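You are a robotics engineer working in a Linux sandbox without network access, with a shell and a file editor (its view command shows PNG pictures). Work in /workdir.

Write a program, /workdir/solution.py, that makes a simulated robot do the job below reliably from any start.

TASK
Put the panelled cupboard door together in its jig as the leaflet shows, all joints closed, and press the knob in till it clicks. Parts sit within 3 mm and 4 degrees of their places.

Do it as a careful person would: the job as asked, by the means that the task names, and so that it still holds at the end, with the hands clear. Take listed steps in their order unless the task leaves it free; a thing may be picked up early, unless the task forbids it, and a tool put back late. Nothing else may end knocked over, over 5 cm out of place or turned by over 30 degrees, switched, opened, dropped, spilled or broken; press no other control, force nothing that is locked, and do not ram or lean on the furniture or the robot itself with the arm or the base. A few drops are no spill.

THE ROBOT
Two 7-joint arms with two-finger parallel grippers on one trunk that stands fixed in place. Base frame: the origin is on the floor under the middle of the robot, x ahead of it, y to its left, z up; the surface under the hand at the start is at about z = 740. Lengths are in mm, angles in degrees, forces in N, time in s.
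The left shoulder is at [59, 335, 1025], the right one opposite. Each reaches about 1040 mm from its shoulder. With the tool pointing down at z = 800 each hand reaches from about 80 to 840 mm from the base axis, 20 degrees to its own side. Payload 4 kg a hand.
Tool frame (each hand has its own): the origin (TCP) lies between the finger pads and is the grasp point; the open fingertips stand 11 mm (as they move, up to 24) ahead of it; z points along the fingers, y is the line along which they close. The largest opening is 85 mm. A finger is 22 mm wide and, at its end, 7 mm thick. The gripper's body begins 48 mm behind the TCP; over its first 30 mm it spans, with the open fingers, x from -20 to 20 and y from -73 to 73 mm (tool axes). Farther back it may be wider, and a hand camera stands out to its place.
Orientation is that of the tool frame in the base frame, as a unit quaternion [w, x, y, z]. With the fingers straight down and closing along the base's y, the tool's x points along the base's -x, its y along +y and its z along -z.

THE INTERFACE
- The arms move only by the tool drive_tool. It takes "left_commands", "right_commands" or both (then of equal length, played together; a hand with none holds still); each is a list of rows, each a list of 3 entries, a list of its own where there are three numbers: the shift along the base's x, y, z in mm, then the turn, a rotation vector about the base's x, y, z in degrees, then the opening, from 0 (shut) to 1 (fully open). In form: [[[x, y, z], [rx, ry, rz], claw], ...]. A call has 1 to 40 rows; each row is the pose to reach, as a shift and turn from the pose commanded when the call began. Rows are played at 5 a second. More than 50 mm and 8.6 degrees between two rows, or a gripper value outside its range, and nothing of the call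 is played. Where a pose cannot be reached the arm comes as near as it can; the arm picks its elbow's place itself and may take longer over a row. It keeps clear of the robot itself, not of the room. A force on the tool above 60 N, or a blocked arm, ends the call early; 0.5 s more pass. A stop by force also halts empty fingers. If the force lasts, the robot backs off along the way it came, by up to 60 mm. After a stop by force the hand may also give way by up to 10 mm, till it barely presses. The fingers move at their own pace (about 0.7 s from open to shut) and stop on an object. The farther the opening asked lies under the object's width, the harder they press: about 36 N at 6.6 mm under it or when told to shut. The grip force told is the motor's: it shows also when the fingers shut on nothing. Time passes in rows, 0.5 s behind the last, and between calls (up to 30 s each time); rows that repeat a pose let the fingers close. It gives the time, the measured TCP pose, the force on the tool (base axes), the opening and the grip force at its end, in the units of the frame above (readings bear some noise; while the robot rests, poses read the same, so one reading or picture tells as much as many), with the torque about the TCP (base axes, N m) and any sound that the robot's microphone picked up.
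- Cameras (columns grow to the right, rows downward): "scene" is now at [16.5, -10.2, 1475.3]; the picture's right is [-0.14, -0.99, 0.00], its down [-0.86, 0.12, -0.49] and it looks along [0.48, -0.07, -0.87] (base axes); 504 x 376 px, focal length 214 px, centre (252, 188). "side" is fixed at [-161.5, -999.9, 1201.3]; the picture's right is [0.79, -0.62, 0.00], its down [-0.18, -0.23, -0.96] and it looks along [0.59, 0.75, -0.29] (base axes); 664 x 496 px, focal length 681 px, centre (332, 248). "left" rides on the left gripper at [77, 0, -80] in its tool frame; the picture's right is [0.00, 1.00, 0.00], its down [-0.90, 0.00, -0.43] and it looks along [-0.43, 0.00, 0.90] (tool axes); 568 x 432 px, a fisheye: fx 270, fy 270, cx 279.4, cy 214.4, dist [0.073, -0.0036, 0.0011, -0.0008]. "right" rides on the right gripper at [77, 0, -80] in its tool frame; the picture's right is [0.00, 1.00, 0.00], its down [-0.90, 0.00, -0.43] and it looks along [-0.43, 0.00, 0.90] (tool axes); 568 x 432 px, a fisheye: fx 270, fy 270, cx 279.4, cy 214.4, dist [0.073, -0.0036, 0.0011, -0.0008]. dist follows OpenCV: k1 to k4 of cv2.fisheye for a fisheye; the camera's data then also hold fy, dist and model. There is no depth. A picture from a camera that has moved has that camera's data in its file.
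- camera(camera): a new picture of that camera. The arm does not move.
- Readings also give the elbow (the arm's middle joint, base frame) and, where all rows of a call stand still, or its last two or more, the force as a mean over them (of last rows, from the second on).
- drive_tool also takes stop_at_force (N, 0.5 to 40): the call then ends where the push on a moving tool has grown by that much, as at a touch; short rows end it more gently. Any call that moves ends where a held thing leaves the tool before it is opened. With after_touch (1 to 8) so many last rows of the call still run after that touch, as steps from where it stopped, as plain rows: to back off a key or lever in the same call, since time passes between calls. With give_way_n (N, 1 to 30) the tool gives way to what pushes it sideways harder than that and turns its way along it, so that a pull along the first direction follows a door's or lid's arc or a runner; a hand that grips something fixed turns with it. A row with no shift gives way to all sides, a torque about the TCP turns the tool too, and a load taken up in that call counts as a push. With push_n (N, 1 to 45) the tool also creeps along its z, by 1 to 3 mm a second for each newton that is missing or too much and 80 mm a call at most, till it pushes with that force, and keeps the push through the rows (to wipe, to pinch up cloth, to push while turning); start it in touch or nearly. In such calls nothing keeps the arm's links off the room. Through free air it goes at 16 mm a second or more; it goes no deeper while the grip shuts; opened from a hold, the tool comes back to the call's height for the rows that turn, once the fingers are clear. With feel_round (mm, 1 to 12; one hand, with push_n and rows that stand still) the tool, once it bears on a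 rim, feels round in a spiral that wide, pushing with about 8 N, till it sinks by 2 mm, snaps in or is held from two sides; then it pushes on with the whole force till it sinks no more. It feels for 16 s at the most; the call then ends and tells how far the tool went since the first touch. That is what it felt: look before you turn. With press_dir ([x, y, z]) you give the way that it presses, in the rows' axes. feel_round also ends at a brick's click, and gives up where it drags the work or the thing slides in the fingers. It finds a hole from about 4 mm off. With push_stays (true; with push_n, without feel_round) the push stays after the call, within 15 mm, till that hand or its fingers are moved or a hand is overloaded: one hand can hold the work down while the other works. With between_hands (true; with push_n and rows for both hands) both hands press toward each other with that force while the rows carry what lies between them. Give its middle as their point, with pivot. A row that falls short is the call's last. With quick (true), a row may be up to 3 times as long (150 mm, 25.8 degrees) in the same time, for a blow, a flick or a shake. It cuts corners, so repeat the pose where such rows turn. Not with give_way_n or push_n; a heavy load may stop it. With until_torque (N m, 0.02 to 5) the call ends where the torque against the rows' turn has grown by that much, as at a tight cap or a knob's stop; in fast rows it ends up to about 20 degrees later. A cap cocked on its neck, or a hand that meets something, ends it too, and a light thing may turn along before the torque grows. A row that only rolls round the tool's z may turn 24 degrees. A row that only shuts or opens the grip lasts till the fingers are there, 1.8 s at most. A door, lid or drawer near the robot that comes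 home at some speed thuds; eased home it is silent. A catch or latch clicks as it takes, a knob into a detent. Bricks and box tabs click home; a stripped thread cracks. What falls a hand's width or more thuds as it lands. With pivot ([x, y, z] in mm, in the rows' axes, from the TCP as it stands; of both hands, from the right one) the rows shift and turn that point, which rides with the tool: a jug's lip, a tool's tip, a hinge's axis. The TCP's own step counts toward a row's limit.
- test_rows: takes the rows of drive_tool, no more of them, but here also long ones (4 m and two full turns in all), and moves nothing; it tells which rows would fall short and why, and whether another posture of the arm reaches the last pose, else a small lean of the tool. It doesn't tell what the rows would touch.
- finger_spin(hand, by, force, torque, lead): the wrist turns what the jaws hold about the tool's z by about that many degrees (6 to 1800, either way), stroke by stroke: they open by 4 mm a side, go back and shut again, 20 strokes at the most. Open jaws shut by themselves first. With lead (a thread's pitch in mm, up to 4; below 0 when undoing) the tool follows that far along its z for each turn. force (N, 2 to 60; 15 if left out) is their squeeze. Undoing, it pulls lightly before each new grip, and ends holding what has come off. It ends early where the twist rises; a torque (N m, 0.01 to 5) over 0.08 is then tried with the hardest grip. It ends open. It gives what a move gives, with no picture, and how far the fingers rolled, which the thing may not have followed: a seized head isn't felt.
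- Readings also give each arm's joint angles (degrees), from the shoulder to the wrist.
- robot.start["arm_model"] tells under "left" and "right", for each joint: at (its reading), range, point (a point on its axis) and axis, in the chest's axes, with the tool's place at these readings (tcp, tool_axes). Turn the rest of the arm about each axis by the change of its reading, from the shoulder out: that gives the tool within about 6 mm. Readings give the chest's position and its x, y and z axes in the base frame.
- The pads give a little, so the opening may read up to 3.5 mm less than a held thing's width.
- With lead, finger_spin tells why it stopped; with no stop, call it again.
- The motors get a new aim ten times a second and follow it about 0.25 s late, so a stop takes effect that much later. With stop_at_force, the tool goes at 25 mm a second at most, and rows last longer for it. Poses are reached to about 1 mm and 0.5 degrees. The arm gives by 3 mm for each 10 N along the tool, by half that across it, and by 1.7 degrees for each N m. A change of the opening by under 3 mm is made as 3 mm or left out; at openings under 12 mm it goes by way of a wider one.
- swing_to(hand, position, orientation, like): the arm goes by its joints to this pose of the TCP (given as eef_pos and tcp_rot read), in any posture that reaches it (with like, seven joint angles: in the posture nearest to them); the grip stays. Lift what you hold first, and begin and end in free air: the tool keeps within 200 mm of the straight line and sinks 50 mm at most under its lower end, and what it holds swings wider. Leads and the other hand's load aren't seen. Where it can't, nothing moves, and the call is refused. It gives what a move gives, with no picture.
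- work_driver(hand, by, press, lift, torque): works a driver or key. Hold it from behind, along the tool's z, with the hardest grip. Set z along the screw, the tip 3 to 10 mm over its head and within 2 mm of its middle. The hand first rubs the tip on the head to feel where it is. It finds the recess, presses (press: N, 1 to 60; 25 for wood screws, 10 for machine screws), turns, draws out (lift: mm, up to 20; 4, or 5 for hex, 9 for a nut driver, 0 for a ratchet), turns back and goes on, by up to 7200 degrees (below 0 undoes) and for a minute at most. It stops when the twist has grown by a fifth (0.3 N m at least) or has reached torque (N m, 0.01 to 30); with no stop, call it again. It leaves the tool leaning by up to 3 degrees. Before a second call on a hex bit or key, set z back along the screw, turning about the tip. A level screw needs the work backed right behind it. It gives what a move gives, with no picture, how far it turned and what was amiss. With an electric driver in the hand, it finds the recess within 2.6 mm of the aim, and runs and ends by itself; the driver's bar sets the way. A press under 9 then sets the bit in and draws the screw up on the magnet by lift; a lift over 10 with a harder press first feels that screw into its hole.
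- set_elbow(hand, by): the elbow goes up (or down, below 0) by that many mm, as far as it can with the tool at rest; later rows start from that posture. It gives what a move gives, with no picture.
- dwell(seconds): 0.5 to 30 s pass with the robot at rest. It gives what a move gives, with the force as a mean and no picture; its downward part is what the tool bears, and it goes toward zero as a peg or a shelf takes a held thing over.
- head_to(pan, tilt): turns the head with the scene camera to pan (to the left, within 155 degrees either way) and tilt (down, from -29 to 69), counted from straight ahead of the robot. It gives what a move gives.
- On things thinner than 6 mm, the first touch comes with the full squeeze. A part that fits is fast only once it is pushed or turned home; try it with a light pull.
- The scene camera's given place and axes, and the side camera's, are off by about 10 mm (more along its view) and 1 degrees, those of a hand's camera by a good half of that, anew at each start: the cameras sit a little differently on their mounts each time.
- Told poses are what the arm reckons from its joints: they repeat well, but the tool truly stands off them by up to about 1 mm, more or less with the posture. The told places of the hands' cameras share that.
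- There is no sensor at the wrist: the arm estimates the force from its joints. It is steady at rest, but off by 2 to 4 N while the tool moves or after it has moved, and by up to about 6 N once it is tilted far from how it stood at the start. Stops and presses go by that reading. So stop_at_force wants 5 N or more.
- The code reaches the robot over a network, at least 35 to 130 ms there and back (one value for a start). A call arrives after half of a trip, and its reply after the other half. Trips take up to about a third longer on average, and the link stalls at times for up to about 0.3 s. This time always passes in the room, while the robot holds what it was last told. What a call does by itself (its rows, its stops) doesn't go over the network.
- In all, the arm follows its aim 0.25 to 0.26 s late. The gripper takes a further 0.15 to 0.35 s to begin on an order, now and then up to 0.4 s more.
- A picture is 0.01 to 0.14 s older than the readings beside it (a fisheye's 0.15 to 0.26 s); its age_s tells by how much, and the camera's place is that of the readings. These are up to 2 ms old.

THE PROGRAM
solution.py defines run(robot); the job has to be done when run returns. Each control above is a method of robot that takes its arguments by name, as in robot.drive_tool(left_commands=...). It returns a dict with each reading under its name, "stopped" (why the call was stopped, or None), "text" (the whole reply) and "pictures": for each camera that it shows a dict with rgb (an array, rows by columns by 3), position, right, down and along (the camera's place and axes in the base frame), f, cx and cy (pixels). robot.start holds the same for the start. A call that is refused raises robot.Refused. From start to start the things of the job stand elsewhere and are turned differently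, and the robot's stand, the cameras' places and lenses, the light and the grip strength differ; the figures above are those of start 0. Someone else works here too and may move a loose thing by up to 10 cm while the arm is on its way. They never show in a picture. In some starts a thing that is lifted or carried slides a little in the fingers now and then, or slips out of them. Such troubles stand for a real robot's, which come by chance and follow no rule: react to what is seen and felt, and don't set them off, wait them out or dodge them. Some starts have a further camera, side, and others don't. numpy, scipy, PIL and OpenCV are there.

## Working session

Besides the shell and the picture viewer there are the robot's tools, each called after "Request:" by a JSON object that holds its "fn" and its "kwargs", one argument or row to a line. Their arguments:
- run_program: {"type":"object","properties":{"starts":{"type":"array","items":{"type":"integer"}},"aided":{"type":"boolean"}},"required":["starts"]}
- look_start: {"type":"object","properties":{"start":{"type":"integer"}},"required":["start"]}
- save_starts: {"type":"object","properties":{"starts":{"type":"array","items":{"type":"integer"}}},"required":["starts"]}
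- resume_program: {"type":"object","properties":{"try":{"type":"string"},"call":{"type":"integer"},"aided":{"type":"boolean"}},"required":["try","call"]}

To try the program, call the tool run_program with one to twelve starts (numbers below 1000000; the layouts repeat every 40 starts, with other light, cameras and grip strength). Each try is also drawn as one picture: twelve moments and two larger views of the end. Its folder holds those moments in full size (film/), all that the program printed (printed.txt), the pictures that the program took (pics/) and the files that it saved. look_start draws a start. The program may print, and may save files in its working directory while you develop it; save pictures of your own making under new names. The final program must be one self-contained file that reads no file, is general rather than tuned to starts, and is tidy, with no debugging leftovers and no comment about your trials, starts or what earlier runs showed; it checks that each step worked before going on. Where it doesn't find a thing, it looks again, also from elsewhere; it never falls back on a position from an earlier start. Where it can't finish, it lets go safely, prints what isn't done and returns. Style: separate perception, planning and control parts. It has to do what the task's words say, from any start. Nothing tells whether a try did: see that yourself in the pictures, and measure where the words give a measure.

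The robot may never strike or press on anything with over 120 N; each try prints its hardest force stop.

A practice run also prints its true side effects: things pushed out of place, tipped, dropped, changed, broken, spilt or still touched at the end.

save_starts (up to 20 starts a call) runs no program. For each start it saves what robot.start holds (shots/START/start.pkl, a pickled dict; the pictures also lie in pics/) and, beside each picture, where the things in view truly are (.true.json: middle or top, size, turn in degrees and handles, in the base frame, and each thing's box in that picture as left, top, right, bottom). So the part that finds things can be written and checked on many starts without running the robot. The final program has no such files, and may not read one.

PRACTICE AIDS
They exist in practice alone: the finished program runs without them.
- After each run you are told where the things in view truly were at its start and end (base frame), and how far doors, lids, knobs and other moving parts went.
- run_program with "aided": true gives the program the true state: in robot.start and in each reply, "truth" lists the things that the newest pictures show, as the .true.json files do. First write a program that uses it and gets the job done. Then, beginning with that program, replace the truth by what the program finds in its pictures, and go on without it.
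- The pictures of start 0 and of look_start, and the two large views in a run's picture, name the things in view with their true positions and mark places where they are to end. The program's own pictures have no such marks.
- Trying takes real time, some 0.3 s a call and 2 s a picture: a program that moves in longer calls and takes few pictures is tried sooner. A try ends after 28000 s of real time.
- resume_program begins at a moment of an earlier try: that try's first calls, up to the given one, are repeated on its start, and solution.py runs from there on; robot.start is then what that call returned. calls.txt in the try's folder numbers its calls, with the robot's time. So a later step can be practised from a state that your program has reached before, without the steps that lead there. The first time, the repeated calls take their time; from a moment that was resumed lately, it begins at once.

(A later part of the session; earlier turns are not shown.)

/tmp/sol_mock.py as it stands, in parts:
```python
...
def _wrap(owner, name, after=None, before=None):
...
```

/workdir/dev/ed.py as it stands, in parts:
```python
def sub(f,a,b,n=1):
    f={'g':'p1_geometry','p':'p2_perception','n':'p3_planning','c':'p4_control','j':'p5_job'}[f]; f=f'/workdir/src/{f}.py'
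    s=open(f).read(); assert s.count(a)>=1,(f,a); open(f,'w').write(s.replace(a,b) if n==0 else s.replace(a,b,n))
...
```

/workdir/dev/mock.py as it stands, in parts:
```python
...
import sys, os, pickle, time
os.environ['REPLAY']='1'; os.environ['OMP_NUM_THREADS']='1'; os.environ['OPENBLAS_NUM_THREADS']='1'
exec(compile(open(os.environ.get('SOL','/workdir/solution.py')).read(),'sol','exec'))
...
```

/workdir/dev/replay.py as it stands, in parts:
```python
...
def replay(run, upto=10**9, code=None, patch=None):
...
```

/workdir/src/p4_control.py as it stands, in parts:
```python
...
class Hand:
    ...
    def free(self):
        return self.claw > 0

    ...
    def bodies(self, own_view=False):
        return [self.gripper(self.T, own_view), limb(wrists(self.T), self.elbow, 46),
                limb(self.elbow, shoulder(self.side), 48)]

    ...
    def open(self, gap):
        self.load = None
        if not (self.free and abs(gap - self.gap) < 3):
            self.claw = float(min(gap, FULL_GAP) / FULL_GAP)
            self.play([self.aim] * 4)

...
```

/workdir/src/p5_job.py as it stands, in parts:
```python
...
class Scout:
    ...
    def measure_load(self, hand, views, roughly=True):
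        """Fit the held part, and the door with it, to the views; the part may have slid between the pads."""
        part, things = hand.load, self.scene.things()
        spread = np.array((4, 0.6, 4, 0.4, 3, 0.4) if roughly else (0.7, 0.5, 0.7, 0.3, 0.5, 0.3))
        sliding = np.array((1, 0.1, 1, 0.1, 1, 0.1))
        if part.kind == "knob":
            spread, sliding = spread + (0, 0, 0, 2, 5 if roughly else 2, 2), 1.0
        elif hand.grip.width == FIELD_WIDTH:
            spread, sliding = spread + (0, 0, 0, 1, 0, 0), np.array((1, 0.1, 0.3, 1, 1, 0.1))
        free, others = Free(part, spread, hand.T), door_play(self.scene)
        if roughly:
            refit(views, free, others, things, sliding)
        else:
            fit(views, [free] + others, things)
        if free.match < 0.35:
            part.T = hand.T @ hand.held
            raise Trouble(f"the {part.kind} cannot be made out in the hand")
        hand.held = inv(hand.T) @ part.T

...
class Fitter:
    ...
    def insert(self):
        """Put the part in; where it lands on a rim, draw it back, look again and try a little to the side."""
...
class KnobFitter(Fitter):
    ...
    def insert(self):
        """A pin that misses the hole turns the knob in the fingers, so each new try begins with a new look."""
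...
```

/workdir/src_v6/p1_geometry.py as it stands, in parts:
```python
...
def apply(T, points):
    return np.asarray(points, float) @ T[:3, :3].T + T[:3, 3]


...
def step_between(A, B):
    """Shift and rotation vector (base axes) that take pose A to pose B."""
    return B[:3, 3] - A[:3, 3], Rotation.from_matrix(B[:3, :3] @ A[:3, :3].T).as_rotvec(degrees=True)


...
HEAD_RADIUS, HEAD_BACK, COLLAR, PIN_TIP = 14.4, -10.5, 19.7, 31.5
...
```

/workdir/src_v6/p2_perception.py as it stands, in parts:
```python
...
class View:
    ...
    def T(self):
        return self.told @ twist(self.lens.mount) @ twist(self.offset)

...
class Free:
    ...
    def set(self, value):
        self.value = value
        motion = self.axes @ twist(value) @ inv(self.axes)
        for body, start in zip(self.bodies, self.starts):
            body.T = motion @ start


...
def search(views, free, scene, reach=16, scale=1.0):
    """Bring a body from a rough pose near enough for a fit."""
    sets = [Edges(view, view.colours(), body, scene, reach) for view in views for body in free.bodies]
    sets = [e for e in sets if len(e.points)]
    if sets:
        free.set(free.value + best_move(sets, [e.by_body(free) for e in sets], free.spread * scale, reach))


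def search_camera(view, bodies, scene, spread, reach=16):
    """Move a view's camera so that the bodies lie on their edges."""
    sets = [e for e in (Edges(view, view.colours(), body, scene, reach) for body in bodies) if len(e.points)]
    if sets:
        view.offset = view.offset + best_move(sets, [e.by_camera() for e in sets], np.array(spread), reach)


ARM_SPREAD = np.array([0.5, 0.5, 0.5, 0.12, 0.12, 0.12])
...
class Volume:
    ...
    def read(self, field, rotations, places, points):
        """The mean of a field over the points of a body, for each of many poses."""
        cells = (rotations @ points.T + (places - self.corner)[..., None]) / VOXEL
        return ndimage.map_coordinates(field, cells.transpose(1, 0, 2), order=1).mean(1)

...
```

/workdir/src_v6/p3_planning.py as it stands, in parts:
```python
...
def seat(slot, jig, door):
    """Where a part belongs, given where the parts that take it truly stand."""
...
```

```bash
cd /workdir && sed -n 1,300p src/p2_perception.py
```

```text
# =============================================================================
# Perception
# =============================================================================

class Lens:
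    """What is learnt about one hand camera: how it sits on its mount, and its colour cast."""

    def __init__(self):
        self.mount = np.zeros(6)
        self.gains = np.ones(3, np.float32)


class View:
    """One picture of a hand camera, with the hands that stood in it."""

    def __init__(self, picture, lens, hands):
        self.lens, self.hands = lens, hands
        self.raw = np.asarray(picture["rgb"])
        self.told = frame(picture["right"], picture["along"], picture["position"])
        self.focal = np.array([picture["f"], picture.get("fy", picture["f"])], float)
        self.centre = np.array([picture["cx"], picture["cy"]], float)
        self.dist = np.array(picture["dist"], float)
        self.offset = np.zeros(6)

    @property
    def T(self):
        return self.told @ twist(self.lens.mount) @ twist(self.offset)

    def colours(self, blur=0.6):
        return cv2.GaussianBlur(self.raw.astype(np.float32) * self.lens.gains, (0, 0), blur)

    def pixels(self, local):
        """Where points, given in the camera's frame, show in the fisheye picture."""
        radius = np.hypot(local[..., 0], local[..., 1]) + 1e-9
        angle = np.arctan2(radius, local[..., 2])
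        bent = angle * np.polyval(np.r_[self.dist[::-1], 1], np.minimum(angle, 1.4) ** 2)
        return self.centre + self.focal * local[..., :2] * (bent / radius)[..., None]

    def project(self, points):
        return self.pixels(apply(inv(self.T), points))

    def covers(self, pixels, border=5):
        height, width = self.raw.shape[:2]
        inside = (pixels > border).all(-1) & (pixels < (width - border, height - border)).all(-1)
        return inside & (np.linalg.norm((pixels - self.centre) / self.focal, axis=-1) < 1.12)

    def sees(self, points, bodies=(), own=None):
        """Which points are in the picture with neither a hand nor one of the bodies before them."""
        seen = self.covers(self.project(points))
        for body in list(self.hands) + list(bodies):
            margin = 2.5 if body.kind == "hand" else 0.0 if body is own else 0.4
            seen[seen] = ~hidden(points[seen], self.T[:3, 3], body, margin)
        return seen


def hidden(points, eye, body, margin):
    """Which points lie behind the body as seen from the eye."""
    to_body = inv(body.T)
    points, eye = apply(to_body, points), apply(to_body, eye)
    rays = points - eye
    nearest = eye + rays * np.clip(-(rays @ eye) / (rays * rays).sum(1), 0, 1)[:, None]
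    open_rays = np.flatnonzero(np.linalg.norm(nearest, axis=1) < body.shape.radius + 2 * margin)
    result = np.zeros(len(points), bool)
    for solid in body.shape.solids:
        if not len(open_rays):
            break
        behind = solid.hides(points[open_rays], eye, margin)
        result[open_rays[behind]] = True
        open_rays = open_rays[~behind]
    return result


def lookup(image, pixels):
    """The image's values at pixel places of any array shape."""
    flat = pixels.reshape(-1, 2).astype(np.float32)
    padded = np.pad(flat, ((0, -len(flat) % 1024), (0, 0))).reshape(-1, 1024, 2)
    values = cv2.remap(image, padded, None, cv2.INTER_LINEAR, borderMode=cv2.BORDER_REPLICATE)
    return values.reshape((-1,) + image.shape[2:])[:len(flat)].reshape(pixels.shape[:-1] + image.shape[2:])


def warmth(rgb):
    """0 on the grey bench, 1 on any wood."""
    return np.clip(((rgb[..., 0] - rgb[..., 2]) / (rgb.sum(-1) + 24) - 0.04) / 0.11, 0, 1)


PALE = 0.4  # the warmth of ash in full light


def redness(rgb):
    """Hue of a warm colour: about 0.2 for yellow, 0.5 for oak and ash, 0.8 for walnut."""
    return (rgb[..., 0] - rgb[..., 1]) / np.maximum(rgb[..., 0] - rgb[..., 2], 6)


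# ---- Fitting the models' edges to pictures ----------------------------------

class Free:
    """Bodies that a fit may move as one, with their spread along and about a frame's axes."""

    def __init__(self, bodies, spread, axes=None):
        self.bodies = [bodies] if isinstance(bodies, Body) else list(bodies)
        self.axes = shift(self.bodies[0].position) if axes is None else axes
        self.spread = np.array(spread, float)
        self.starts = [body.T for body in self.bodies]
        self.value = np.zeros(6)
        self.match = self.proof = self.count = 0
        self.error = self.spread

    def set(self, value):
        self.value = value
        motion = self.axes @ twist(value) @ inv(self.axes)
        for body, start in zip(self.bodies, self.starts):
            body.T = motion @ start


def on_bench(place, yaw):
    """The spread of a thing that can only slide and turn on the bench."""
    return place, place, 0.01, 0.003, 0.003, yaw


class Edges:
    """The visible edge points of one body in one view, and how the picture changes across them."""

    STEP = 0.5

    def __init__(self, view, colours, body, scene, reach):
        shape, to_camera = body.shape, inv(view.T)
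        sight = unit(apply(inv(body.T), view.T[:3, 3]) - shape.points)
        facing = np.sort([(shape.left * sight).sum(1), (shape.right * sight).sum(1)], axis=0)
        outline = facing[0] < 0
        pick = np.flatnonzero((facing[1] > 0) & (outline | shape.creases & (facing[0] > 0.12)))
        outward = unit(shape.left + shape.right)
        probes = apply(body.T, shape.points[pick] + 0.15 * outward[pick])
        pick = pick[view.sees(probes, [b for b in scene if b is not body] + [body], body)]
        self.points, self.outline = apply(body.T, shape.points[pick]), outline[pick]
        self.local = apply(to_camera, self.points)
        self.rotation = to_camera[:3, :3]
        self.pixels = view.pixels(self.local)
        slope = np.stack([view.pixels(self.local + 0.1 * axis) - self.pixels for axis in np.eye(3)], -1) / 0.1
        turned_axes = (self.rotation @ body.T[:3, :3]).T
        tangents = np.einsum("nij,nj->ni", slope, shape.tangents[pick] @ turned_axes)
        self.weight = np.clip(np.linalg.norm(tangents, axis=1) / 1.2, 0.05, 1)
        tangents = unit(tangents)
        normals = tangents[:, ::-1] * (1, -1)
        away = np.einsum("nij,nj->ni", slope, outward[pick] @ turned_axes)
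        self.normals = normals * np.where((normals * away).sum(1) < 0, -1, 1)[:, None]
        self.gradient = np.einsum("ni,nij->nj", self.normals, slope)
        self.offsets = np.arange(-reach, reach + 0.01, self.STEP)
        self.strength = np.zeros((0, len(self.offsets)))
        if len(pick):
            self.measure(colours, tangents, PALE if body.kind == "panel" else 1.0)

    def measure(self, colours, tangents, full_warmth):
        offsets = np.r_[self.offsets[0] - self.STEP, self.offsets, self.offsets[-1] + self.STEP]
        places = (self.pixels[:, None, None] + offsets[None, :, None, None] * self.normals[:, None, None]
                  + np.arange(-2, 3)[None, None, :, None] * tangents[:, None, None])
        rgb = lookup(colours, places).mean(2)
        grey, tint, warm = rgb.mean(-1), rgb[..., 0] - rgb[..., 2], np.minimum(warmth(rgb) / full_warmth, 1)
        change = np.hypot(grey[:, 2:] - grey[:, :-2], tint[:, 2:] - tint[:, :-2])
        self.strength = change / (ndimage.uniform_filter1d(grey, 9, axis=1)[:, 1:-1] + 25)
        self.leaves_wood = (warm[:, :-2] - warm[:, 2:]) * self.outline[:, None]

    def by_body(self, free):
        """Pixels that each point moves along its normal for each of the body's six freedoms."""
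        gradient = self.gradient @ self.rotation @ free.axes[:3, :3]
        arm = apply(inv(free.axes), self.points) - free.value[:3]
        return np.hstack([gradient, np.radians(np.cross(arm, gradient))])

    def by_camera(self):
        return -np.hstack([self.gradient, np.radians(np.cross(self.local, self.gradient))])

    def evidence(self):
        """How much each place along each normal looks like the edge that is sought."""
        return np.minimum(self.strength / 0.10, 1) + np.clip(self.leaves_wood / 0.25, -0.7, 1)

    def peaks(self):
        """Sub-pixel places and strengths of the edges along each normal."""
        before, here, after = self.strength[:, :-2], self.strength[:, 1:-1], self.strength[:, 2:]
        is_peak = (here > before) & (here >= after) & (here > 0.022) & (self.leaves_wood[:, 1:-1] > -0.12)
        places = self.offsets[1:-1] + self.STEP * 0.5 * (before - after) / np.minimum(before - 2 * here + after, -1e-9)
        return np.where(is_peak, places, 99.0), np.where(is_peak, np.minimum(here / 0.08, 1.5), 0.0)


def say(slopes, weights, spread):
    """Each edge point's share in fixing a pose; the few that alone fix some freedom count most."""
    scaled = slopes * spread
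    leverage = weights * np.einsum("ni,ij,nj->n", scaled, np.linalg.inv(scaled.T @ (scaled * weights[:, None]) + np.eye(6)), scaled)
    return 0.6 * leverage / (leverage.sum() + 1e-9) + 0.4 * weights / (weights.sum() + 1e-9)


def best_move(edge_sets, slopes, spread, reach):
    """Search widely for the motion that lays the most edge points on edges of the pictures."""
    slopes = np.concatenate(slopes)
    if len(slopes) < 8:
        return np.zeros(6)
    shares = say(slopes, np.concatenate([e.weight for e in edge_sets]), spread)
    drawn = np.searchsorted(np.cumsum(shares), np.linspace(0.001, 0.999, 500))
    evidence, slopes = np.concatenate([e.evidence() for e in edge_sets]).astype(np.float32)[drawn], slopes[drawn]
    rows, random = np.arange(len(slopes)), np.random.default_rng(0)
    best = np.zeros((1, 6))
    for scale, blur in ((1.0, 2.0), (0.4, 1.4), (0.16, 0.9), (0.06, 0.5)):
        soft = np.pad(ndimage.gaussian_filter1d(evidence, blur / Edges.STEP, axis=1), ((0, 0), (1, 1)))
        tried = np.repeat(best, 2400 // len(best), axis=0)
        tried = np.concatenate([best, tried + random.normal(size=tried.shape) * spread * scale])
        columns = np.clip(np.rint((tried @ slopes.T + reach) / Edges.STEP) + 1, 0, soft.shape[1] - 1)
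        score = soft[rows, columns.astype(int)].mean(1) * (1 - 0.008 * ((tried / spread) ** 2).sum(1))
        best = tried[np.argsort(-score)[:24]]
    return best[0]


def search(views, free, scene, reach=16, scale=1.0):
    """Bring a body from a rough pose near enough for a fit."""
    sets = [Edges(view, view.colours(), body, scene, reach) for view in views for body in free.bodies]
    sets = [e for e in sets if len(e.points)]
    if sets:
        free.set(free.value + best_move(sets, [e.by_body(free) for e in sets], free.spread * scale, reach))


def search_camera(view, bodies, scene, spread, reach=16):
    """Move a view's camera so that the bodies lie on their edges."""
    sets = [e for e in (Edges(view, view.colours(), body, scene, reach) for body in bodies) if len(e.points)]
    if sets:
        view.offset = view.offset + best_move(sets, [e.by_camera() for e in sets], np.array(spread), reach)


ARM_SPREAD = np.array([0.5, 0.5, 0.5, 0.12, 0.12, 0.12])
MOUNT_SPREAD = np.array([6.0, 6.0, 9.0, 1.0, 1.0, 1.0])


def fit(views, frees, scene, lenses=(), windows=(2.5, 1.5, 1.0)):
    """Adjust bodies, camera places and perhaps camera mounts till models and pictures agree.

    Each free body learns the number of its edge points, the share of them that found an edge
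    (plainly as match, by their say as proof), and the likely error of its pose.
    """
    spreads = np.concatenate([f.spread for f in frees] + [ARM_SPREAD] * len(views) + [MOUNT_SPREAD] * len(lenses))
    colours = [view.colours() for view in views]
    for window in windows:
        slopes, places, strengths, weights, owners, scales = [], [], [], [], [], []
        for v, view in enumerate(views):
            for f, free in enumerate(frees):
                for body in free.bodies:
                    edges = Edges(view, colours[v], body, scene, np.ceil(2 * window + 1))
                    if not len(edges.points):
                        continue
                    slope = np.zeros((len(edges.points), len(spreads) // 6, 6))
                    slope[:, f], slope[:, len(frees) + v] = edges.by_body(free), edges.by_camera()
                    if view.lens in lenses:
                        slope[:, len(frees) + len(views) + lenses.index(view.lens)] = edges.by_camera()
                    place, strength = edges.peaks()
                    slopes.append(slope.reshape(len(slope), -1))
                    places.append(place)
                    strengths.append(strength)
                    weights.append(edges.weight * np.where(edges.outline, 1.0, 0.5))
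                    owners.append(np.full(len(slope), f))
                    scales.append(np.linalg.norm(edges.gradient, axis=1))
        if not slopes:
            return
        slopes, places, strengths, weights, owners, scales = map(
            np.concatenate, (slopes, places, strengths, weights, owners, scales))
        values = np.concatenate([f.value for f in frees] + [v.offset for v in views] + [c.mount for c in lenses])
        change, rows = np.zeros(len(values)), np.arange(len(slopes))
        for width in window * np.array([1.0, 0.8, 0.6, 0.5, 0.4]):
            misses = places - (slopes @ change)[:, None]
            chosen = (strengths / (1 + (misses / width) ** 2) ** 2).argmax(1)
            miss = misses[rows, chosen]
            trust = weights * np.minimum(strengths[rows, chosen], 1) / (1 + (miss / width) ** 2) ** 2 / 0.6 ** 2
            stiffness = slopes.T @ (slopes * trust[:, None]) + np.diag(spreads ** -2)
            change += np.linalg.solve(stiffness, slopes.T @ (trust * miss) - (values + change) / spreads ** 2)
        values = (values + change).reshape(-1, 6)
        errors = np.sqrt(np.diag(np.linalg.inv(stiffness))).reshape(-1, 6)
        for f, free in enumerate(frees):
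            free.set(values[f])
            mine = owners == f
            free.count, free.error = int(mine.sum()), errors[f]
            found = (np.abs(miss) < np.maximum(0.9, 0.6 * scales))[mine]
            free.match = float(found @ weights[mine] / (weights[mine].sum() + 1e-9))
            free.proof = float(found @ say(slopes[mine, 6 * f:6 * f + 6], weights[mine], free.spread))
        for view, value in zip(views, values[len(frees):]):
            view.offset = value
        for lens, value in zip(lenses, values[len(frees) + len(views):]):
            lens.mount = value


def refit(views, free, others, scene, scale=1.0):
    """Fit a body from where it is thought to be, then after a wide search, which has to prove clearly better."""
    fit(views, [free] + others, scene)
    proof, value = free.proof, free.value
    search(views, free, scene, 24, scale)
    fit(views, [free] + others, scene)
    if free.proof < proof + 0.04:
        free.set(value)
        fit(views, [free] + others, scene, windows=(1.5, 1.0))


# ---- Finding things on the bench ---------------------------------------------

CELL = 2.0
MAP_X, MAP_Y = np.arange(230, 1010, CELL), np.arange(-680, 640, CELL)
```

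```bash
cd /workdir && cat dev/replay.py | cut -c1-220; sed -n 1,29p dev/tail.py | cut -c1-200; sed -n '/^def jig_shape/,/^def rack_shape/p' src/p1_geometry.py
```

```text
"""replay(run_dir, upto) -> namespace, joiner : replays a tape through the run's own solution.py"""
import pickle, os, sys
class Stop(BaseException): pass
class Player:
    class Refused(Exception): pass
    def __init__(s, start, tape, upto): s.start, s.tape, s.upto, s.n = start, tape, upto, 0
    def __getattr__(s, name):
        def f(**kw):
            if s.n >= s.upto or s.n >= len(s.tape): raise Stop()
            nm, k, rep = s.tape[s.n]; s.n += 1
            if nm != name: raise RuntimeError(f'tape diverged at {s.n}: {nm} vs {name}')
            if isinstance(rep, tuple): raise s.Refused(rep[1])
            return rep
        return f
def replay(run, upto=10**9, code=None, patch=None):
    os.environ['REPLAY'] = '1'
    G = {'__name__': 'sol'}
    exec(compile(open(code or f'/workdir/runs/{run}/solution.py').read(), 'sol', 'exec'), G)
    for line in open('/workdir/dev/dbg.py').read().split('\n')[:0]: pass
    exec('\n'.join(l for l in open('/workdir/dev/dbg.py').read().split('\n') if not l.startswith('for _f in')), G)
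    if patch: exec(patch, G)
    start, tape = pickle.load(open(f'/workdir/runs/{run}/tape.pkl', 'rb'))
    rec = G['_Rec'](Player(start, tape, upto)); J = G['Joiner'](rec)
    G['J'] = J; G['TAPE'] = tape
    try: J.work()
    except Stop: pass
    except G['Trouble'] as e: print('trouble', e)
    return G
import functools
@functools.lru_cache(maxsize=1)
def _tape(run): return pickle.load(open(f'/workdir/runs/{run}/tape.pkl', 'rb'))
def at_snap(run, call, code='/workdir/solution.py', patch=None):
    """Namespace with J restored from a snapshot (no robot behind it)."""
    os.environ['REPLAY'] = '1'
    G = {'__name__': 'sol'}
    exec(compile(open(code).read(), 'sol', 'exec'), G)
    exec('\n'.join(l for l in open('/workdir/dev/dbg.py').read().split('\n') if not l.startswith('for _f in')), G)
    if patch: exec(patch, G)
    start, tape = _tape(run); st, snaps = pickle.load(open(f'/workdir/runs/{run}/snaps.pkl', 'rb'))
    real = [i for i, t in enumerate(tape) if not isinstance(t[2], tuple)]
    J = G['Joiner'](Player(st, tape, 0)); G['_restore'](J.rig, J.scene, snaps[call]); k = real[call-1]
    J.rig.read(next(t[2] for t in tape[k::-1] if isinstance(t[2], dict) and 'left_eef_pos' in t[2]))
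    G['J'], G['TAPE'], G['K'] = J, tape, k+1
    return G
def views_between(G, a, b):
    """Views of the tape's entries a..b (log numbering), with J's lenses."""
    J, out = G['J'], []
    keep = {s: (h.load, h.held) for s, h in J.rig.hands.items()}
    for n, (nm, k, rep) in enumerate(G['TAPE'][:b], 1):
        if isinstance(rep, tuple): continue
        if 'left_eef_pos' in rep and n >= a - 3: J.rig.read(rep)
        if nm == 'camera' and n >= a:
            h = J.rig.hands[1 if k['camera'] == 'left' else -1]
            v = G['View'](rep['pictures'][k['camera']], h.lens, h.bodies(own_view=True) + h.other.bodies()); v.n = n; out.append(v)
    return out


# ---------------- dev only ----------------
import pickle as _pk, time as _time, traceback as _tb, os as _os, functools as _ft
np.set_printoptions(precision=2, suppress=True, linewidth=200)
_LOG = []
_N = [0]
_REC = []
_SNAPS = {}
def _ncalls(): return (_SNAP[2] if _SNAP else 0) + sum(not isinstance(t[2], tuple) for t in _REC[0].tape)
def dlog(*a):
    _LOG.append('[%3d] ' % _N[0] + ' '.join(str(x) for x in a))
    if _os.environ.get('ECHO'): print(_LOG[-1])
class _Rec:
    def __init__(s, robot):
        s._r = robot; s.first = robot.start; s.start = _SNAP[0] if _SNAP else robot.start; s.Refused = robot.Refused; s.tape = []; _REC[:] = [s]
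    def __getattr__(s, name):
        def f(**kw):
            _N[0] += 1
            try: rep = getattr(s._r, name)(**kw)
            except s.Refused as e:
                s.tape.append((name, kw, ('refused', str(e)))); dlog('REFUSED', name, e); raise
            s.tape.append((name, kw, rep))
            if rep.get('stopped') and 'as was asked' not in rep['stopped']: dlog('  STOPPED:', rep['stopped'][:200])
            if name == 'test_rows' and 'short' in rep['text']: dlog('  oracle:', rep['text'][:170])
            if rep.get('heard'): dlog('  SOUND', rep['heard'])
            return rep
        return f
def _rv(T): return Rotation.from_matrix(T[:3, :3]).as_rotvec(degrees=True)
def jig_shape():
    """The jig has its origin on the bench, under the middle of the door, and y along the door."""
    solids, zs = [block(span(44.8), span(171.8), (0, PLATE - 1.2), 0.0, "steel")], (PLATE - 1.4, JIG_TOP)
    for end in (-1, 1):
        solids.append(block(span(10.4), span(8.6, 159.5 * end), zs, 3.3))
        solids += [block(span(11.65, 22.25 * side), span(39.05, 129.15 * end), zs, 3.3) for side in (-1, 1)]
    return Shape(solids)


def rack_shape():
```

```bash
cd /workdir && cat > /tmp/ml.py <<'E'
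import sys,os; os.environ['OMP_NUM_THREADS']='1'; os.environ['OPENBLAS_NUM_THREADS']='1'; sys.path.insert(0,'/workdir/dev')
from replay import *
patch='''
def _state(views,frees): return [v.offset.copy() for v in views],[f.value.copy() for f in frees]
def _put(views,frees,st):
    for v,o in zip(views,st[0]): v.offset=o
    for f,x in zip(frees,st[1]): f.set(x)
_LAST=[None]
_fit0=fit
def fit(views,frees,scene,*a,**k):
    _LAST[0]=(views,frees,scene); return _fit0(views,frees,scene,*a,**k)
def _alt(me,nudge):
    views,frees,scene=_LAST[0]; st=_state(views,frees); keep=[(f.match,f.count,f.proof) for f in frees]
    part=frees[0].bodies[0]; T0=part.T.copy(); g0=seat(me.slot,me.scene.jig,me.scene.door)
    sc=lambda: (sum(f.match*f.count for f in frees)/sum(f.count for f in frees),frees[0].match,sum(f.match*f.count for f in frees[1:])/sum(f.count for f in frees[1:]))
    s0=sc(); t=_time.process_time()
    for v in views: search_camera(v,[b for f in frees[1:] for b in f.bodies],scene,ARM_SPREAD*1.5,7)
    search(views,frees[0],scene,7,np.minimum(1,np.array((0.8,0.8,0.8,0.3,0.3,0.3))/frees[0].spread))
    _fit0(views,frees,scene,windows=(1.5,1.0)); s1=sc()
    d=step_between(T0,part.T); g1=seat(me.slot,me.scene.jig,me.scene.door)
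    msg='%-12s %s base %s alt %s d %s %s cpu %.1f'%(me.slot.name,np.round(nudge),np.round(s0,2),np.round(s1,2),(d[0]-step_between(g0,g1)[0]).round(1),d[1].round(1),_time.process_time()-t)
    _put(views,frees,st)
    return msg
_wrap(Fitter,'slide_in',before=_alt,after=lambda r,s,*a: print(RUN,'OK  ' if r else 'FAIL',s,flush=True))
'''
for r in sys.argv[1:]:
    run,upto=(r.split(':')+[10**9])[:2]
    try: replay(run,int(upto),patch='RUN=%r\n'%run[4:]+patch)
    except RuntimeError as e: print(run,e)
E
(timeout 560 python /tmp/ml.py 022_start65:320 022_start69:200 028_start74 028_start85 > /tmp/ml1.txt 2>&1 & timeout 560 python /tmp/ml.py 020_start42:330 020_start44:230 028_start77 022_start70 > /tmp/ml2.txt 2>&1; wait); cat /tmp/ml1.txt /tmp/ml2.txt | cut -c1-170
```

```text
start65 FAIL bottom stile [0 0] base [0.76 0.72 0.79] alt [0.93 0.95 0.91] d [ 1.2 -0.1  1.4] [0.3 0.1 0.1] cpu 0.3
start65 FAIL bottom stile [0 0] base [0.83 0.94 0.75] alt [0.93 0.95 0.91] d [ 1.  -0.1 -0.1] [-0.2  0.2  0.1] cpu 0.2
start65 FAIL bottom stile [1 0] base [0.75 0.67 0.8 ] alt [0.9  0.88 0.91] d [ 1.3 -0.2  1.6] [0.3 0.2 0.1] cpu 0.3
start65 FAIL bottom stile [-1  0] base [0.76 0.7  0.8 ] alt [0.93 0.95 0.91] d [ 1.2 -0.2  1.4] [0.3 0.1 0. ] cpu 0.3
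start65 FAIL bottom stile [0 1] base [0.78 0.71 0.82] alt [0.93 0.96 0.91] d [ 1.3 -0.   1.6] [0.2 0.2 0.1] cpu 0.2
start65 FAIL bottom stile [ 0 -1] base [0.85 0.94 0.79] alt [0.94 0.97 0.92] d [ 1.  -0.   0.1] [-0.2  0.3  0.1] cpu 0.2
start65 FAIL bottom stile [0 0] base [0.82 0.91 0.77] alt [0.9  0.88 0.92] d [ 0.9 -0.1 -0. ] [-0.2  0.1  0.1] cpu 0.2
Looking again, since the bottom stile does not go in.
start65 FAIL bottom stile [0 0] base [0.84 0.95 0.76] alt [0.92 0.96 0.89] d [ 1.  -0.1 -0.1] [-0.1  0.2  0.2] cpu 0.2
start65 OK   bottom stile [0 0] base [0.91 0.96 0.87] alt [0.92 0.97 0.88] d [0. 0. 0.] [-0. -0.  0.] cpu 0.2
Looking again, since the rail is not where it should be.
Looking again, since the plain stile slipped out of the left hand.
start74 FAIL bottom stile [0 0] base [0.84 0.95 0.78] alt [0.93 0.97 0.91] d [ 0.8 -0.  -0. ] [-0.1  0.2  0.1] cpu 0.2
start74 OK   bottom stile [0 0] base [0.83 0.96 0.76] alt [0.92 0.97 0.9 ] d [ 0.7 -0.1 -0.3] [-0.   0.2  0.1] cpu 0.2
Looking again, since the middle rail slipped out of the left hand.
start74 OK   middle rail  [0 0] base [0.91 0.95 0.9 ] alt [0.91 0.95 0.9 ] d [ 0.  0. -0.] [ 0. -0.  0.] cpu 0.3
start74 OK   right rail   [0 0] base [0.95 0.94 0.95] alt [0.95 0.94 0.95] d [0. 0. 0.] [ 0. -0.  0.] cpu 0.3
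start74 OK   left rail    [0 0] base [0.93 0.98 0.92] alt [0.94 0.97 0.93] d [ 0.2 -0.  -0.4] [ 0.  -0.1 -0. ] cpu 0.4
start74 OK   right panel  [0 0] base [0.91 0.82 0.93] alt [0.93 0.91 0.94] d [-0.1  1.3  0.1] [-0.1  0.  -0.7] cpu 0.4
start74 OK   left panel   [0 0] base [0.92 0.93 0.92] alt [0.92 0.93 0.92] d [ 0.  0. -0.] [-0. -0. -0.] cpu 0.4
start74 OK   top stile    [0 0] base [0.91 0.94 0.9 ] alt [0.85 0.71 0.88] d [-0.1  0.1  0.3] [-0.1  0.   0. ] cpu 0.4
Looking again, since the plain stile slipped out of the left hand.
start85 OK   bottom stile [0 0] base [0.93 0.95 0.92] alt [0.93 0.95 0.92] d [-0.  0. -0.] [-0.  0. -0.] cpu 0.2
start85 OK   middle rail  [0 0] base [0.93 0.92 0.94] alt [0.93 0.92 0.94] d [ 0. -0.  0.] [ 0.  0. -0.] cpu 0.3
Looking again, since the end rail slipped out of the right hand.
start85 OK   right rail   [0 0] base [0.98 0.94 0.98] alt [0.98 0.94 0.99] d [ 0. -0. -0.] [0. 0. 0.] cpu 0.3
start85 OK   left rail    [0 0] base [0.94 0.91 0.95] alt [0.94 0.91 0.94] d [0. 0. 0.] [0. 0. 0.] cpu 0.3
start85 OK   right panel  [0 0] base [0.94 0.88 0.95] alt [0.94 0.88 0.96] d [-0.  0.  0.] [0. 0. 0.] cpu 0.4
start85 FAIL left panel   [0 0] base [0.82 0.59 0.87] alt [0.83 0.64 0.88] d [0.  0.1 0. ] [-0.   0.1  0.2] cpu 0.4
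start85 FAIL left panel   [0 0] base [0.84 0.67 0.89] alt [0.85 0.69 0.89] d [ 0.3 -0.4 -0.1] [ 0.1  0.  -0.2] cpu 0.4
start85 FAIL left panel   [1 0] base [0.84 0.66 0.88] alt [0.83 0.65 0.88] d [-0.1  0.2  0.9] [0.4 0.4 0.1] cpu 0.4
start85 FAIL left panel   [-1  0] base [0.82 0.65 0.87] alt [0.81 0.65 0.86] d [-0. -0.  0.] [ 0. -0. -0.] cpu 0.4
start85 FAIL left panel   [0 1] base [0.83 0.67 0.87] alt [0.83 0.68 0.87] d [ 0.3 -0.4 -0.1] [ 0.  -0.  -0.1] cpu 0.4
start85 FAIL left panel   [ 0 -1] base [0.82 0.64 0.87] alt [0.83 0.67 0.87] d [ 0.4 -0.6 -0. ] [ 0.1 -0.  -0.3] cpu 0.4
start85 FAIL left panel   [0 0] base [0.83 0.64 0.88] alt [0.83 0.66 0.87] d [ 0.3 -0.5 -0.1] [-0.  -0.1 -0.3] cpu 0.4
Looking again, since the left panel does not go in.
start85 OK   top stile    [0 0] base [0.91 0.93 0.9 ] alt [0.91 0.94 0.9 ] d [-0.1 -0.   0. ] [ 0.  0. -0.] cpu 0.4
Traceback (most recent call last):
  File "/tmp/ml.py", line 28, in <module>
    try: replay(run,int(upto),patch='RUN=%r\n'%run[4:]+patch)
         ~~~~~~^^^^^^^^^^^^^^^^^^^^^^^^^^^^^^^^^^^^^^^^^^^^^^
  File "/workdir/dev/replay.py", line 25, in replay
    try: J.work()
         ~~~~~~^^
  File "sol", line 2391, in work
  File "sol", line 2427, in advance
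  File "sol", line 2535, in new
  File "sol", line 2474, in install
  File "sol", line 2313, in fit_part
  File "sol", line 2289, in insert
  File "sol", line 2534, in new
  File "<string>", line 12, in _alt
AttributeError: 'Free' object has no attribute 'proof'
```

```bash
cd /workdir && python - <<'E'
import sys; sys.path.insert(0,'dev')
from ed import *
sub('p','''# ---- Finding things on the bench''','''def register(views, free, others, scene):
    """A fit may have taken a neighbouring edge: fit anew from camera places found by search, and keep the better."""
    def agreement():
        return free.match + sum(f.match * f.count for f in others) / max(sum(f.count for f in others), 1)

    frees = [free] + others
    before, offsets, values = agreement(), [view.offset for view in views], [f.value for f in frees]
    for view in views:
        search_camera(view, [body for f in others for body in f.bodies], scene, 1.5 * ARM_SPREAD, 7)
    search(views, free, scene, 7, np.minimum(1, (0.8, 0.8, 0.8, 0.3, 0.3, 0.3) / free.spread))
    fit(views, frees, scene, windows=(1.5, 1.0))
    if agreement() < before + 0.03:
        for view, offset in zip(views, offsets):
            view.offset = offset
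        for f, value in zip(frees, values):
            f.set(value)
        fit(views, frees, scene, windows=(1.0,))


# ---- Finding things on the bench''')
sub('j','''            fit(views, [free] + others, things)
        if free.match < 0.35:''','''            fit(views, [free] + others, things)
        register(views, free, others, things)
        if free.match < 0.35:''')
E
python dev/build.py; cat > /tmp/ml2.py <<'E'
import sys,os,re; os.environ['OMP_NUM_THREADS']='1'; os.environ['OPENBLAS_NUM_THREADS']='1'; sys.path.insert(0,'/workdir/dev')
from replay import *
src=open('/workdir/src/p2_perception.py').read(); reg=src[src.index('def register('):src.index('# ---- Finding things on the bench')]
patch=reg+'''
_LAST=[None]
_fit0=fit
def fit(views,frees,scene,*a,**k):
    _LAST[0]=(views,frees,scene); return _fit0(views,frees,scene,*a,**k)
def _alt(me,*a):
    views,frees,scene=_LAST[0]; st=[v.offset.copy() for v in views],[f.value.copy() for f in frees]
    part=frees[0].bodies[0]; T0=part.T.copy(); g0=seat(me.slot,me.scene.jig,me.scene.door)
    sc=lambda: np.round((frees[0].match,sum(f.match*f.count for f in frees[1:])/sum(f.count for f in frees[1:])),2)
    s0=sc(); register(views,frees[0],frees[1:],scene); s1=sc(); g1=seat(me.slot,me.scene.jig,me.scene.door)
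    tip=(PIN_TIP,0,0) if part.kind=='knob' else (0,0,0)
    d=apply(part.T,tip)-apply(T0,tip)-(apply(g1,tip)-apply(g0,tip))
    if part.kind=='knob' or np.abs(d).max()>0.35: print(RUN,me.slot.name,s0,s1,d.round(1),step_between(T0,part.T)[1].round(1),flush=True)
    for v,o in zip(views,st[0]): v.offset=o
    for f,x in zip(frees,st[1]): f.set(x)
_wrap(Fitter,'slide_in',before=_alt); _wrap(KnobFitter,'brace',before=_alt)
'''
for run in sys.argv[1:]:
    try: replay(run,patch='RUN=%r\n'%run[4:]+patch)
    except RuntimeError as e: print(run,e)
E
(timeout 570 python /tmp/ml2.py 028_start84 028_start77 028_start75 028_start76 028_start78 > /tmp/ml1.txt 2>&1 & timeout 570 python /tmp/ml2.py 028_start96 028_start79 028_start81 028_start107 028_start108 > /tmp/ml2.txt 2>&1; wait); cat /tmp/ml1.txt /tmp/ml2.txt | grep -v Looking | cut -c1-170; grep -A12 "INSTALL top stile" runs/028_start77/log.txt | head -1; grep -B3 -A16 "short 3.27" runs/028_start77/log.txt | cut -c1-170 | uniq | head -40
```

```text
3023 lines
start84 right panel [0.88 0.81] [0.86 0.91] [-0.   1.3  0.3] [ 0.1 -0.   0. ]
start84 knob [0.8  0.86] [0.8  0.88] [ 0. -0. -0.] [-0.   0.1 -0. ]
start84 knob [0.88 0.85] [0.89 0.85] [-0.  0.  0.] [ 0. -0.  0.]
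start77 bottom stile [0.67 0.42] [0.92 0.91] [ 0.3 -0.5 -0.9] [-0.1  0.1  0.1]
start77 top stile [0.8 0.6] [0.87 0.82] [ 1.4  0.  -1.5] [-0.1  0.1  0. ]
start77 top stile [0.79 0.62] [0.9  0.83] [ 1.4  0.  -2.1] [0.  0.1 0. ]
start77 knob [0.81 0.87] [0.84 0.88] [-0. -0.  0.] [ 0.1 -0.  -0.1]
start75 bottom stile [0.52 0.9 ] [0.83 0.91] [0.1 0.2 0.8] [ 0.7  0.  -0.2]
start75 knob [0.86 0.89] [0.83 0.88] [ 0.  -0.1 -0.1] [-0.1  0.   0. ]
start76 bottom stile [0.86 0.89] [0.88 0.93] [ 0.1 -0.1  0.7] [-0.6  0.1 -0.2]
start76 knob [0.84 0.85] [0.85 0.85] [-0.   0.1  0. ] [ 0.2 -0.  -0. ]
start78 knob [0.84 0.93] [0.9  0.92] [-0.1 -0.4  0.3] [-1.5  0.3  0.3]
start96 knob [0.9  0.89] [0.9  0.89] [ 0. -0. -0.] [0.1 0.  0. ]
start79 bottom stile [0.98 0.85] [0.97 0.96] [ 0.7 -0.1 -0.5] [ 0.1 -0.   0. ]
start79 knob [0.88 0.88] [0.89 0.88] [-0. -0. -0.] [ 0. -0. -0.]
start81 knob [0.87 0.89] [0.87 0.9 ] [0. 0. 0.] [ 0.  -0.1 -0. ]
start107 knob [0.91 0.89] [0.91 0.9 ] [-0. -0.  0.] [-0.  0.  0.]
start108 bottom stile [0.98 0.85] [0.98 0.95] [ 0.5 -0.  -0.4] [0.1 0.  0.1]
start108 knob [0.84 0.91] [0.82 0.9 ] [-0. -0. -0.] [-0.1 -0.1  0. ]
[417] INSTALL top stile 2.2
[467]   load 2 moved(tool) [ 1.36 -0.21 -0.59] [ 0.14 -0.06 -0.02] match 0.81 0.81 232 err [0.29 0.3  0.25] cam [0.3, 0.6] rest [0.46, 0.11, 0.72, 0.83, 0.82, 0.52, 0.73]
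[471]   load 2 moved(tool) [ 0.48 -0.21  0.15] [ 0.17  0.07 -0.03] match 0.80 0.78 231 err [0.29 0.3  0.25] cam [0.5, 0.8] rest [0.47, 0.1, 0.71, 0.85, 0.9, 0.57, 0.6]
[473]   feel right (8,) True went [  0.4   0.8 -17.6] left [ 0.02 -0.73 -9.27] F [-0.4 -0.9 -1.5]
[473]   short 3.27
[474]   feel right (18,) False went [ 0.9 -0.1 -0.1] left [ -0.88  -0.63 -12.17] F [-3.2 -2.9 14.7]
[474]   short 3.17
[479]   load 2 moved(tool) [0.64 0.22 1.03] [-0.17  0.47  0.04] match 0.83 0.82 235 err [0.3  0.3  0.25] cam [0.3, 0.9] rest [0.95, 0.86, 0.51, 0.94, 0.95, 0.52, 0.66]
[483]   load 2 moved(tool) [-0.15 -0.39 -0.87] [ 0.02 -0.23 -0.03] match 0.79 0.77 232 err [0.28 0.3  0.24] cam [0.5, 0.7] rest [0.49, 0.12, 0.73, 0.82, 0.87, 0.59, 0.74]
[485]   feel right (8,) True went [  0.7   0.4 -18.2] left [-0.9  -0.43 -8.85] F [ 0.6  0.3 -0.9]
[485]   short 2.85
[486]   feel right (18,) False went [-0.2  0.  -0.1] left [ -0.7   -0.43 -11.75] F [-0.8 -0.8 12.8]
[486]   short 2.75
[491]   load 2 moved(tool) [-0.07  0.44  0.75] [-0.12  0.54  0.04] match 0.80 0.79 235 err [0.31 0.3  0.26] cam [0.4, 0.9] rest [0.94, 0.86, 0.53, 0.93, 0.95, 0.52, 0.66]
[494]   feel right (8,) True went [ -0.1   0.5 -19. ] left [ 0.25 -0.33 -7.97] F [-0.9  0.7  0.3]
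[494]   short 1.97
[495]   feel right (18,) False went [ 0.9  0.  -0.1] left [ -0.65  -0.33 -10.87] F [-3.1  0.2 13.4]
[495]   short 1.87
[500]   looks_home False [ 0.35 -0.02  2.49  0.23 -0.37 -0.2 ] 0.85 324
```

```bash
cd /workdir; grep -n "def register" src/p2_perception.py; grep -n "register(" src/p5_job.py; grep -A14 "looks_home False" runs/028_start77/log.txt | cut -c1-170 | head -40; grep "calibrate" runs/028_*/log.txt | cut -c1-200; grep -c "looks_home False" runs/028_*/log.txt | tr '\n' ' '; cat dev/drops.py | cut -c1-240
```

```text
297:def register(views, free, others, scene):
220:        register(views, free, others, things)
[160]   looks_home False [-0.09  0.55  2.7  -0.04 -0.1  -0.07] 0.79 356
[160] PUSH bottom stile
[167]   approach right [ 619.26 -159.69  811.64] [ 0.  0. -1.] [ 1. -0.  0.]
[168]   feel right (10,) True went [ -0.1   0.8 -37.8] left [ 0.16 -0.49 -8.86] F [-1.2 -0.4  0.8]
[169]   feel right (20,) False went [ 0.   0.1 -0.1] left [ 0.16 -0.59 -8.76] F [-6.  -1.9 13.3]
[170]   no way right [ 619. -160.  849.] [619. -20. 849.] [ 0.  0. -1.]
[177]   approach right [619.42 -19.69 811.64] [ 0.  0. -1.] [ 1. -0.  0.]
[178]   feel right (10,) True went [ -0.6  -0.8 -38.2] left [ 0.42  0.11 -8.66] F [-0.8 -0.3 -0.5]
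[179]   feel right (20,) False went [ 0.2  0.2 -0.1] left [ 0.22 -0.09 -8.56] F [-5.1 -3.2 11.7]
[182]   approach right [ 619.26 -159.69  811.64] [ 0.  0. -1.] [ 1. -0.  0.]
[183]   feel right (10,) True went [  0.2   0.6 -38.3] left [ 0.06 -0.39 -8.76] F [-0.3 -0.9  0.2]
[184]   feel right (20,) False went [-0.1  0.1 -0.2] left [ 0.16 -0.49 -8.56] F [-4.9 -2.7 13.7]
[185] CLOSED bottom stile
[185]   snap 185
[185] TAKE knob [686.88  72.34 753.44] 1 cost 2.4 toolz [ 0.01 -0.01 -1.  ] w 29 open 45 rough
--
[500]   looks_home False [ 0.35 -0.02  2.49  0.23 -0.37 -0.2 ] 0.85 324
[500] PUSH top stile
[507]   approach right [ 619.26 -159.69  957.64] [ 0.  0. -1.] [ 1. -0.  0.]
[508]   feel right (10,) True went [  0.4   0.3 -29.3] left [-0.54 -0.29 -9.46] F [-1.1 -1.  -1. ]
[509]   feel right (20,) False went [ 0.4  0.1 -0.1] left [-0.94 -0.39 -9.36] F [-2.1 -0.9 12.4]
[510]   no way right [ 619. -160.  987.] [619. -20. 988.] [ 0.  0. -1.]
[515]   approach right [619.42 -19.69 957.64] [ 0.  0. -1.] [ 1. -0.  0.]
[516]   feel right (10,) True went [  0.5  -0.5 -29.7] left [-0.48  0.31 -9.36] F [-1.6  0.2 -0.3]
[517]   feel right (20,) False went [0.2 0.1 0. ] left [-0.68  0.21 -9.36] F [-1.7 -1.  10.1]
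[520]   approach right [ 619.26 -159.69  957.64] [ 0.  0. -1.] [ 1. -0.  0.]
[521]   feel right (10,) True went [  1.1   0.7 -29.9] left [-1.04  0.01 -9.16] F [-1.7 -0.2 -0.2]
[522]   feel right (20,) False went [ 0.3  0.  -0.1] left [-1.34  0.01 -9.06] F [-2.3 -2.2 12.6]
[523] CLOSED top stile
[523]   snap 523
[523] INSTALL knob 0.0
runs/028_start107/log.txt:[ 67] calibrate 0.92 13 [667.59 -89.1  740.  ] [0.   0.   0.14] [array([ -2.99,  -3.56, -10.54,  -0.31,   0.1 ,   0.13]), array([-5.73, -7.09,  9.68, -0.32, -0.08, -0.31])]
runs/028_start108/log.txt:[ 51] calibrate 0.96 11 [568.41  10.84 740.  ] [0.   0.   0.05] [array([ 0.37,  0.9 , 13.96, -0.17,  0.15,  0.46]), array([ 2.83, -2.38, -3.35, -0.47,  0.18, -0.26])]
runs/028_start74/log.txt:[ 49] calibrate 0.93 10 [569.06  60.96 740.  ] [-0.    0.    0.01] [array([-2.84, -6.99,  0.84,  0.04,  0.07, -0.05]), array([  3.23,  -0.23, -11.26,  -0.54,   0.36,   0.25])]
runs/028_start75/log.txt:[ 66] calibrate 0.94 13 [ 667.69 -140.24  740.  ] [-0.    0.   -0.06] [array([ 1.7 ,  1.14, -2.67, -0.77, -0.69,  0.48]), array([ 0.47, -3.46,  6.1 , -0.1 , -0.35,  0.08])]
runs/028_start76/log.txt:[ 68] calibrate 0.93 13 [668.73  60.03 740.  ] [ 0.   -0.    0.05] [array([ 2.95,  7.29,  4.12, -0.46,  0.08, -0.24]), array([ 1.26,  4.27,  2.21,  0.31,  0.15, -0.4 ])]
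runs/028_start77/log.txt:[ 58] calibrate 0.94 12 [619.34 -89.69 740.  ] [ 0.    0.   -0.06] [array([ 6.2 , -0.35, -3.71, -0.36,  0.29,  0.45]), array([ 1.19,  0.23,  8.52, -0.12, -0.05, -0.13])]
runs/028_start78/log.txt:[ 53] calibrate 0.96 11 [618.13 -40.23 740.  ] [0. 0. 0.] [array([ 2.23, -4.59, 12.94, -0.18, -0.29, -0.2 ]), array([ 0.66, -5.21,  3.08, -0.51,  0.25, -0.24])]
runs/028_start79/log.txt:[ 52] calibrate 0.94 10 [568.48 -40.17 740.  ] [0.   0.   0.03] [array([ 6.26,  4.1 , -5.79, -0.47, -0.84, -0.37]), array([ 0.9 ,  1.49, -6.2 , -0.52,  0.34,  0.2 ])]
runs/028_start81/log.txt:[ 53] calibrate 0.88 11 [617.57  11.2  740.  ] [0.   0.   0.12] [array([-2.02,  3.67,  9.72,  0.15, -0.02, -0.41]), array([-0.01, -1.57, -9.58, -0.24, -0.04,  0.86])]
runs/028_start84/log.txt:[ 66] calibrate 0.92 13 [717.02  10.34 740.  ] [0.   0.   0.24] [array([-1.16, -8.94,  0.46,  0.38, -0.32,  0.12]), array([  1.04,  -3.47, -14.23,  -0.16,   0.13,   0.16])]
runs/028_start85/log.txt:[ 53] calibrate 0.95 11 [618.4  -39.51 740.  ] [-0.    0.   -0.04] [array([-3.48, -0.86, -8.64,  0.42,  0.52,  0.09]), array([ 4.31, -4.5 ,  3.96, -0.91,  0.8 ,  0.08])]
runs/028_start96/log.txt:[ 66] calibrate 0.93 13 [718.01  11.43 740.  ] [0.   0.   0.11] [array([ 2.12, -1.76, 12.8 , -0.27,  0.11, -0.01]), array([-1.47, -0.79,  7.47,  0.14, -0.57, -0.2 ])]
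runs/028_start107/log.txt:0 runs/028_start108/log.txt:0 runs/028_start74/log.txt:0 runs/028_start75/log.txt:0 runs/028_start76/log.txt:0 runs/028_start77/log.txt:2 runs/028_start78/log.txt:0 runs/028_start79/log.txt:0 runs/028_start81/log.txt:0 runs/028_start84/log.txt:0 runs/028_start85/log.txt:0 runs/028_start96/log.txt:0 _DR={'n':{}, 'rng':None}
_ODDS={'panel':0.6,'knob':0.45,'stile':0.2,'rail':0.15}
def _drop(pick,st,me,part,ways):
    h=me.rig.hands[pick.side]
    if _DR['rng'] is None: _DR['rng']=np.random.default_rng(int(abs(sum(_REC[0].first['right_eef_pos'])*1000+_REC[0].first['left_eef_pos'][0]*77)))
    rng=_DR['rng']; fam=part.family
    if _DR['n'].get(fam,0)>=1 or rng.random()>_ODDS[fam]: return
    _DR['n'][fam]=_DR['n'].get(fam,0)+1
    to=unit((me.scene.jig.position-(120,0,0)-h.T[:3,3])*(1,1,0)); fixed=Boxes(me.scene.obstacles(part)+h.other.bodies())
    for _ in range(8):
        v=turn(Z,rng.uniform(-70,70))[:3,:3]@to*rng.choice([0,20,50,110])+Z*rng.uniform(0,55)
        path=[shift(Z*v[2])@h.aim,shift(v)@h.aim]
        if clearance(along_path([h.aim]+path,8,5),h.boxes(),fixed).min()>6 and np.isfinite(strain(h.side,path)).all():
            h.go(path[0]); h.go(path[1]); break
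    dlog('DROP',part.kind,part.position,v)
    h.load=None; h.claw=min(1.0,(h.gap+7)/85); h.play([h.aim]*4); h.claw=0.0; h.play([h.aim]*6); h.load=part
    me.rig.check_loads()
_wrap(Porter,'take',after=_drop)
```

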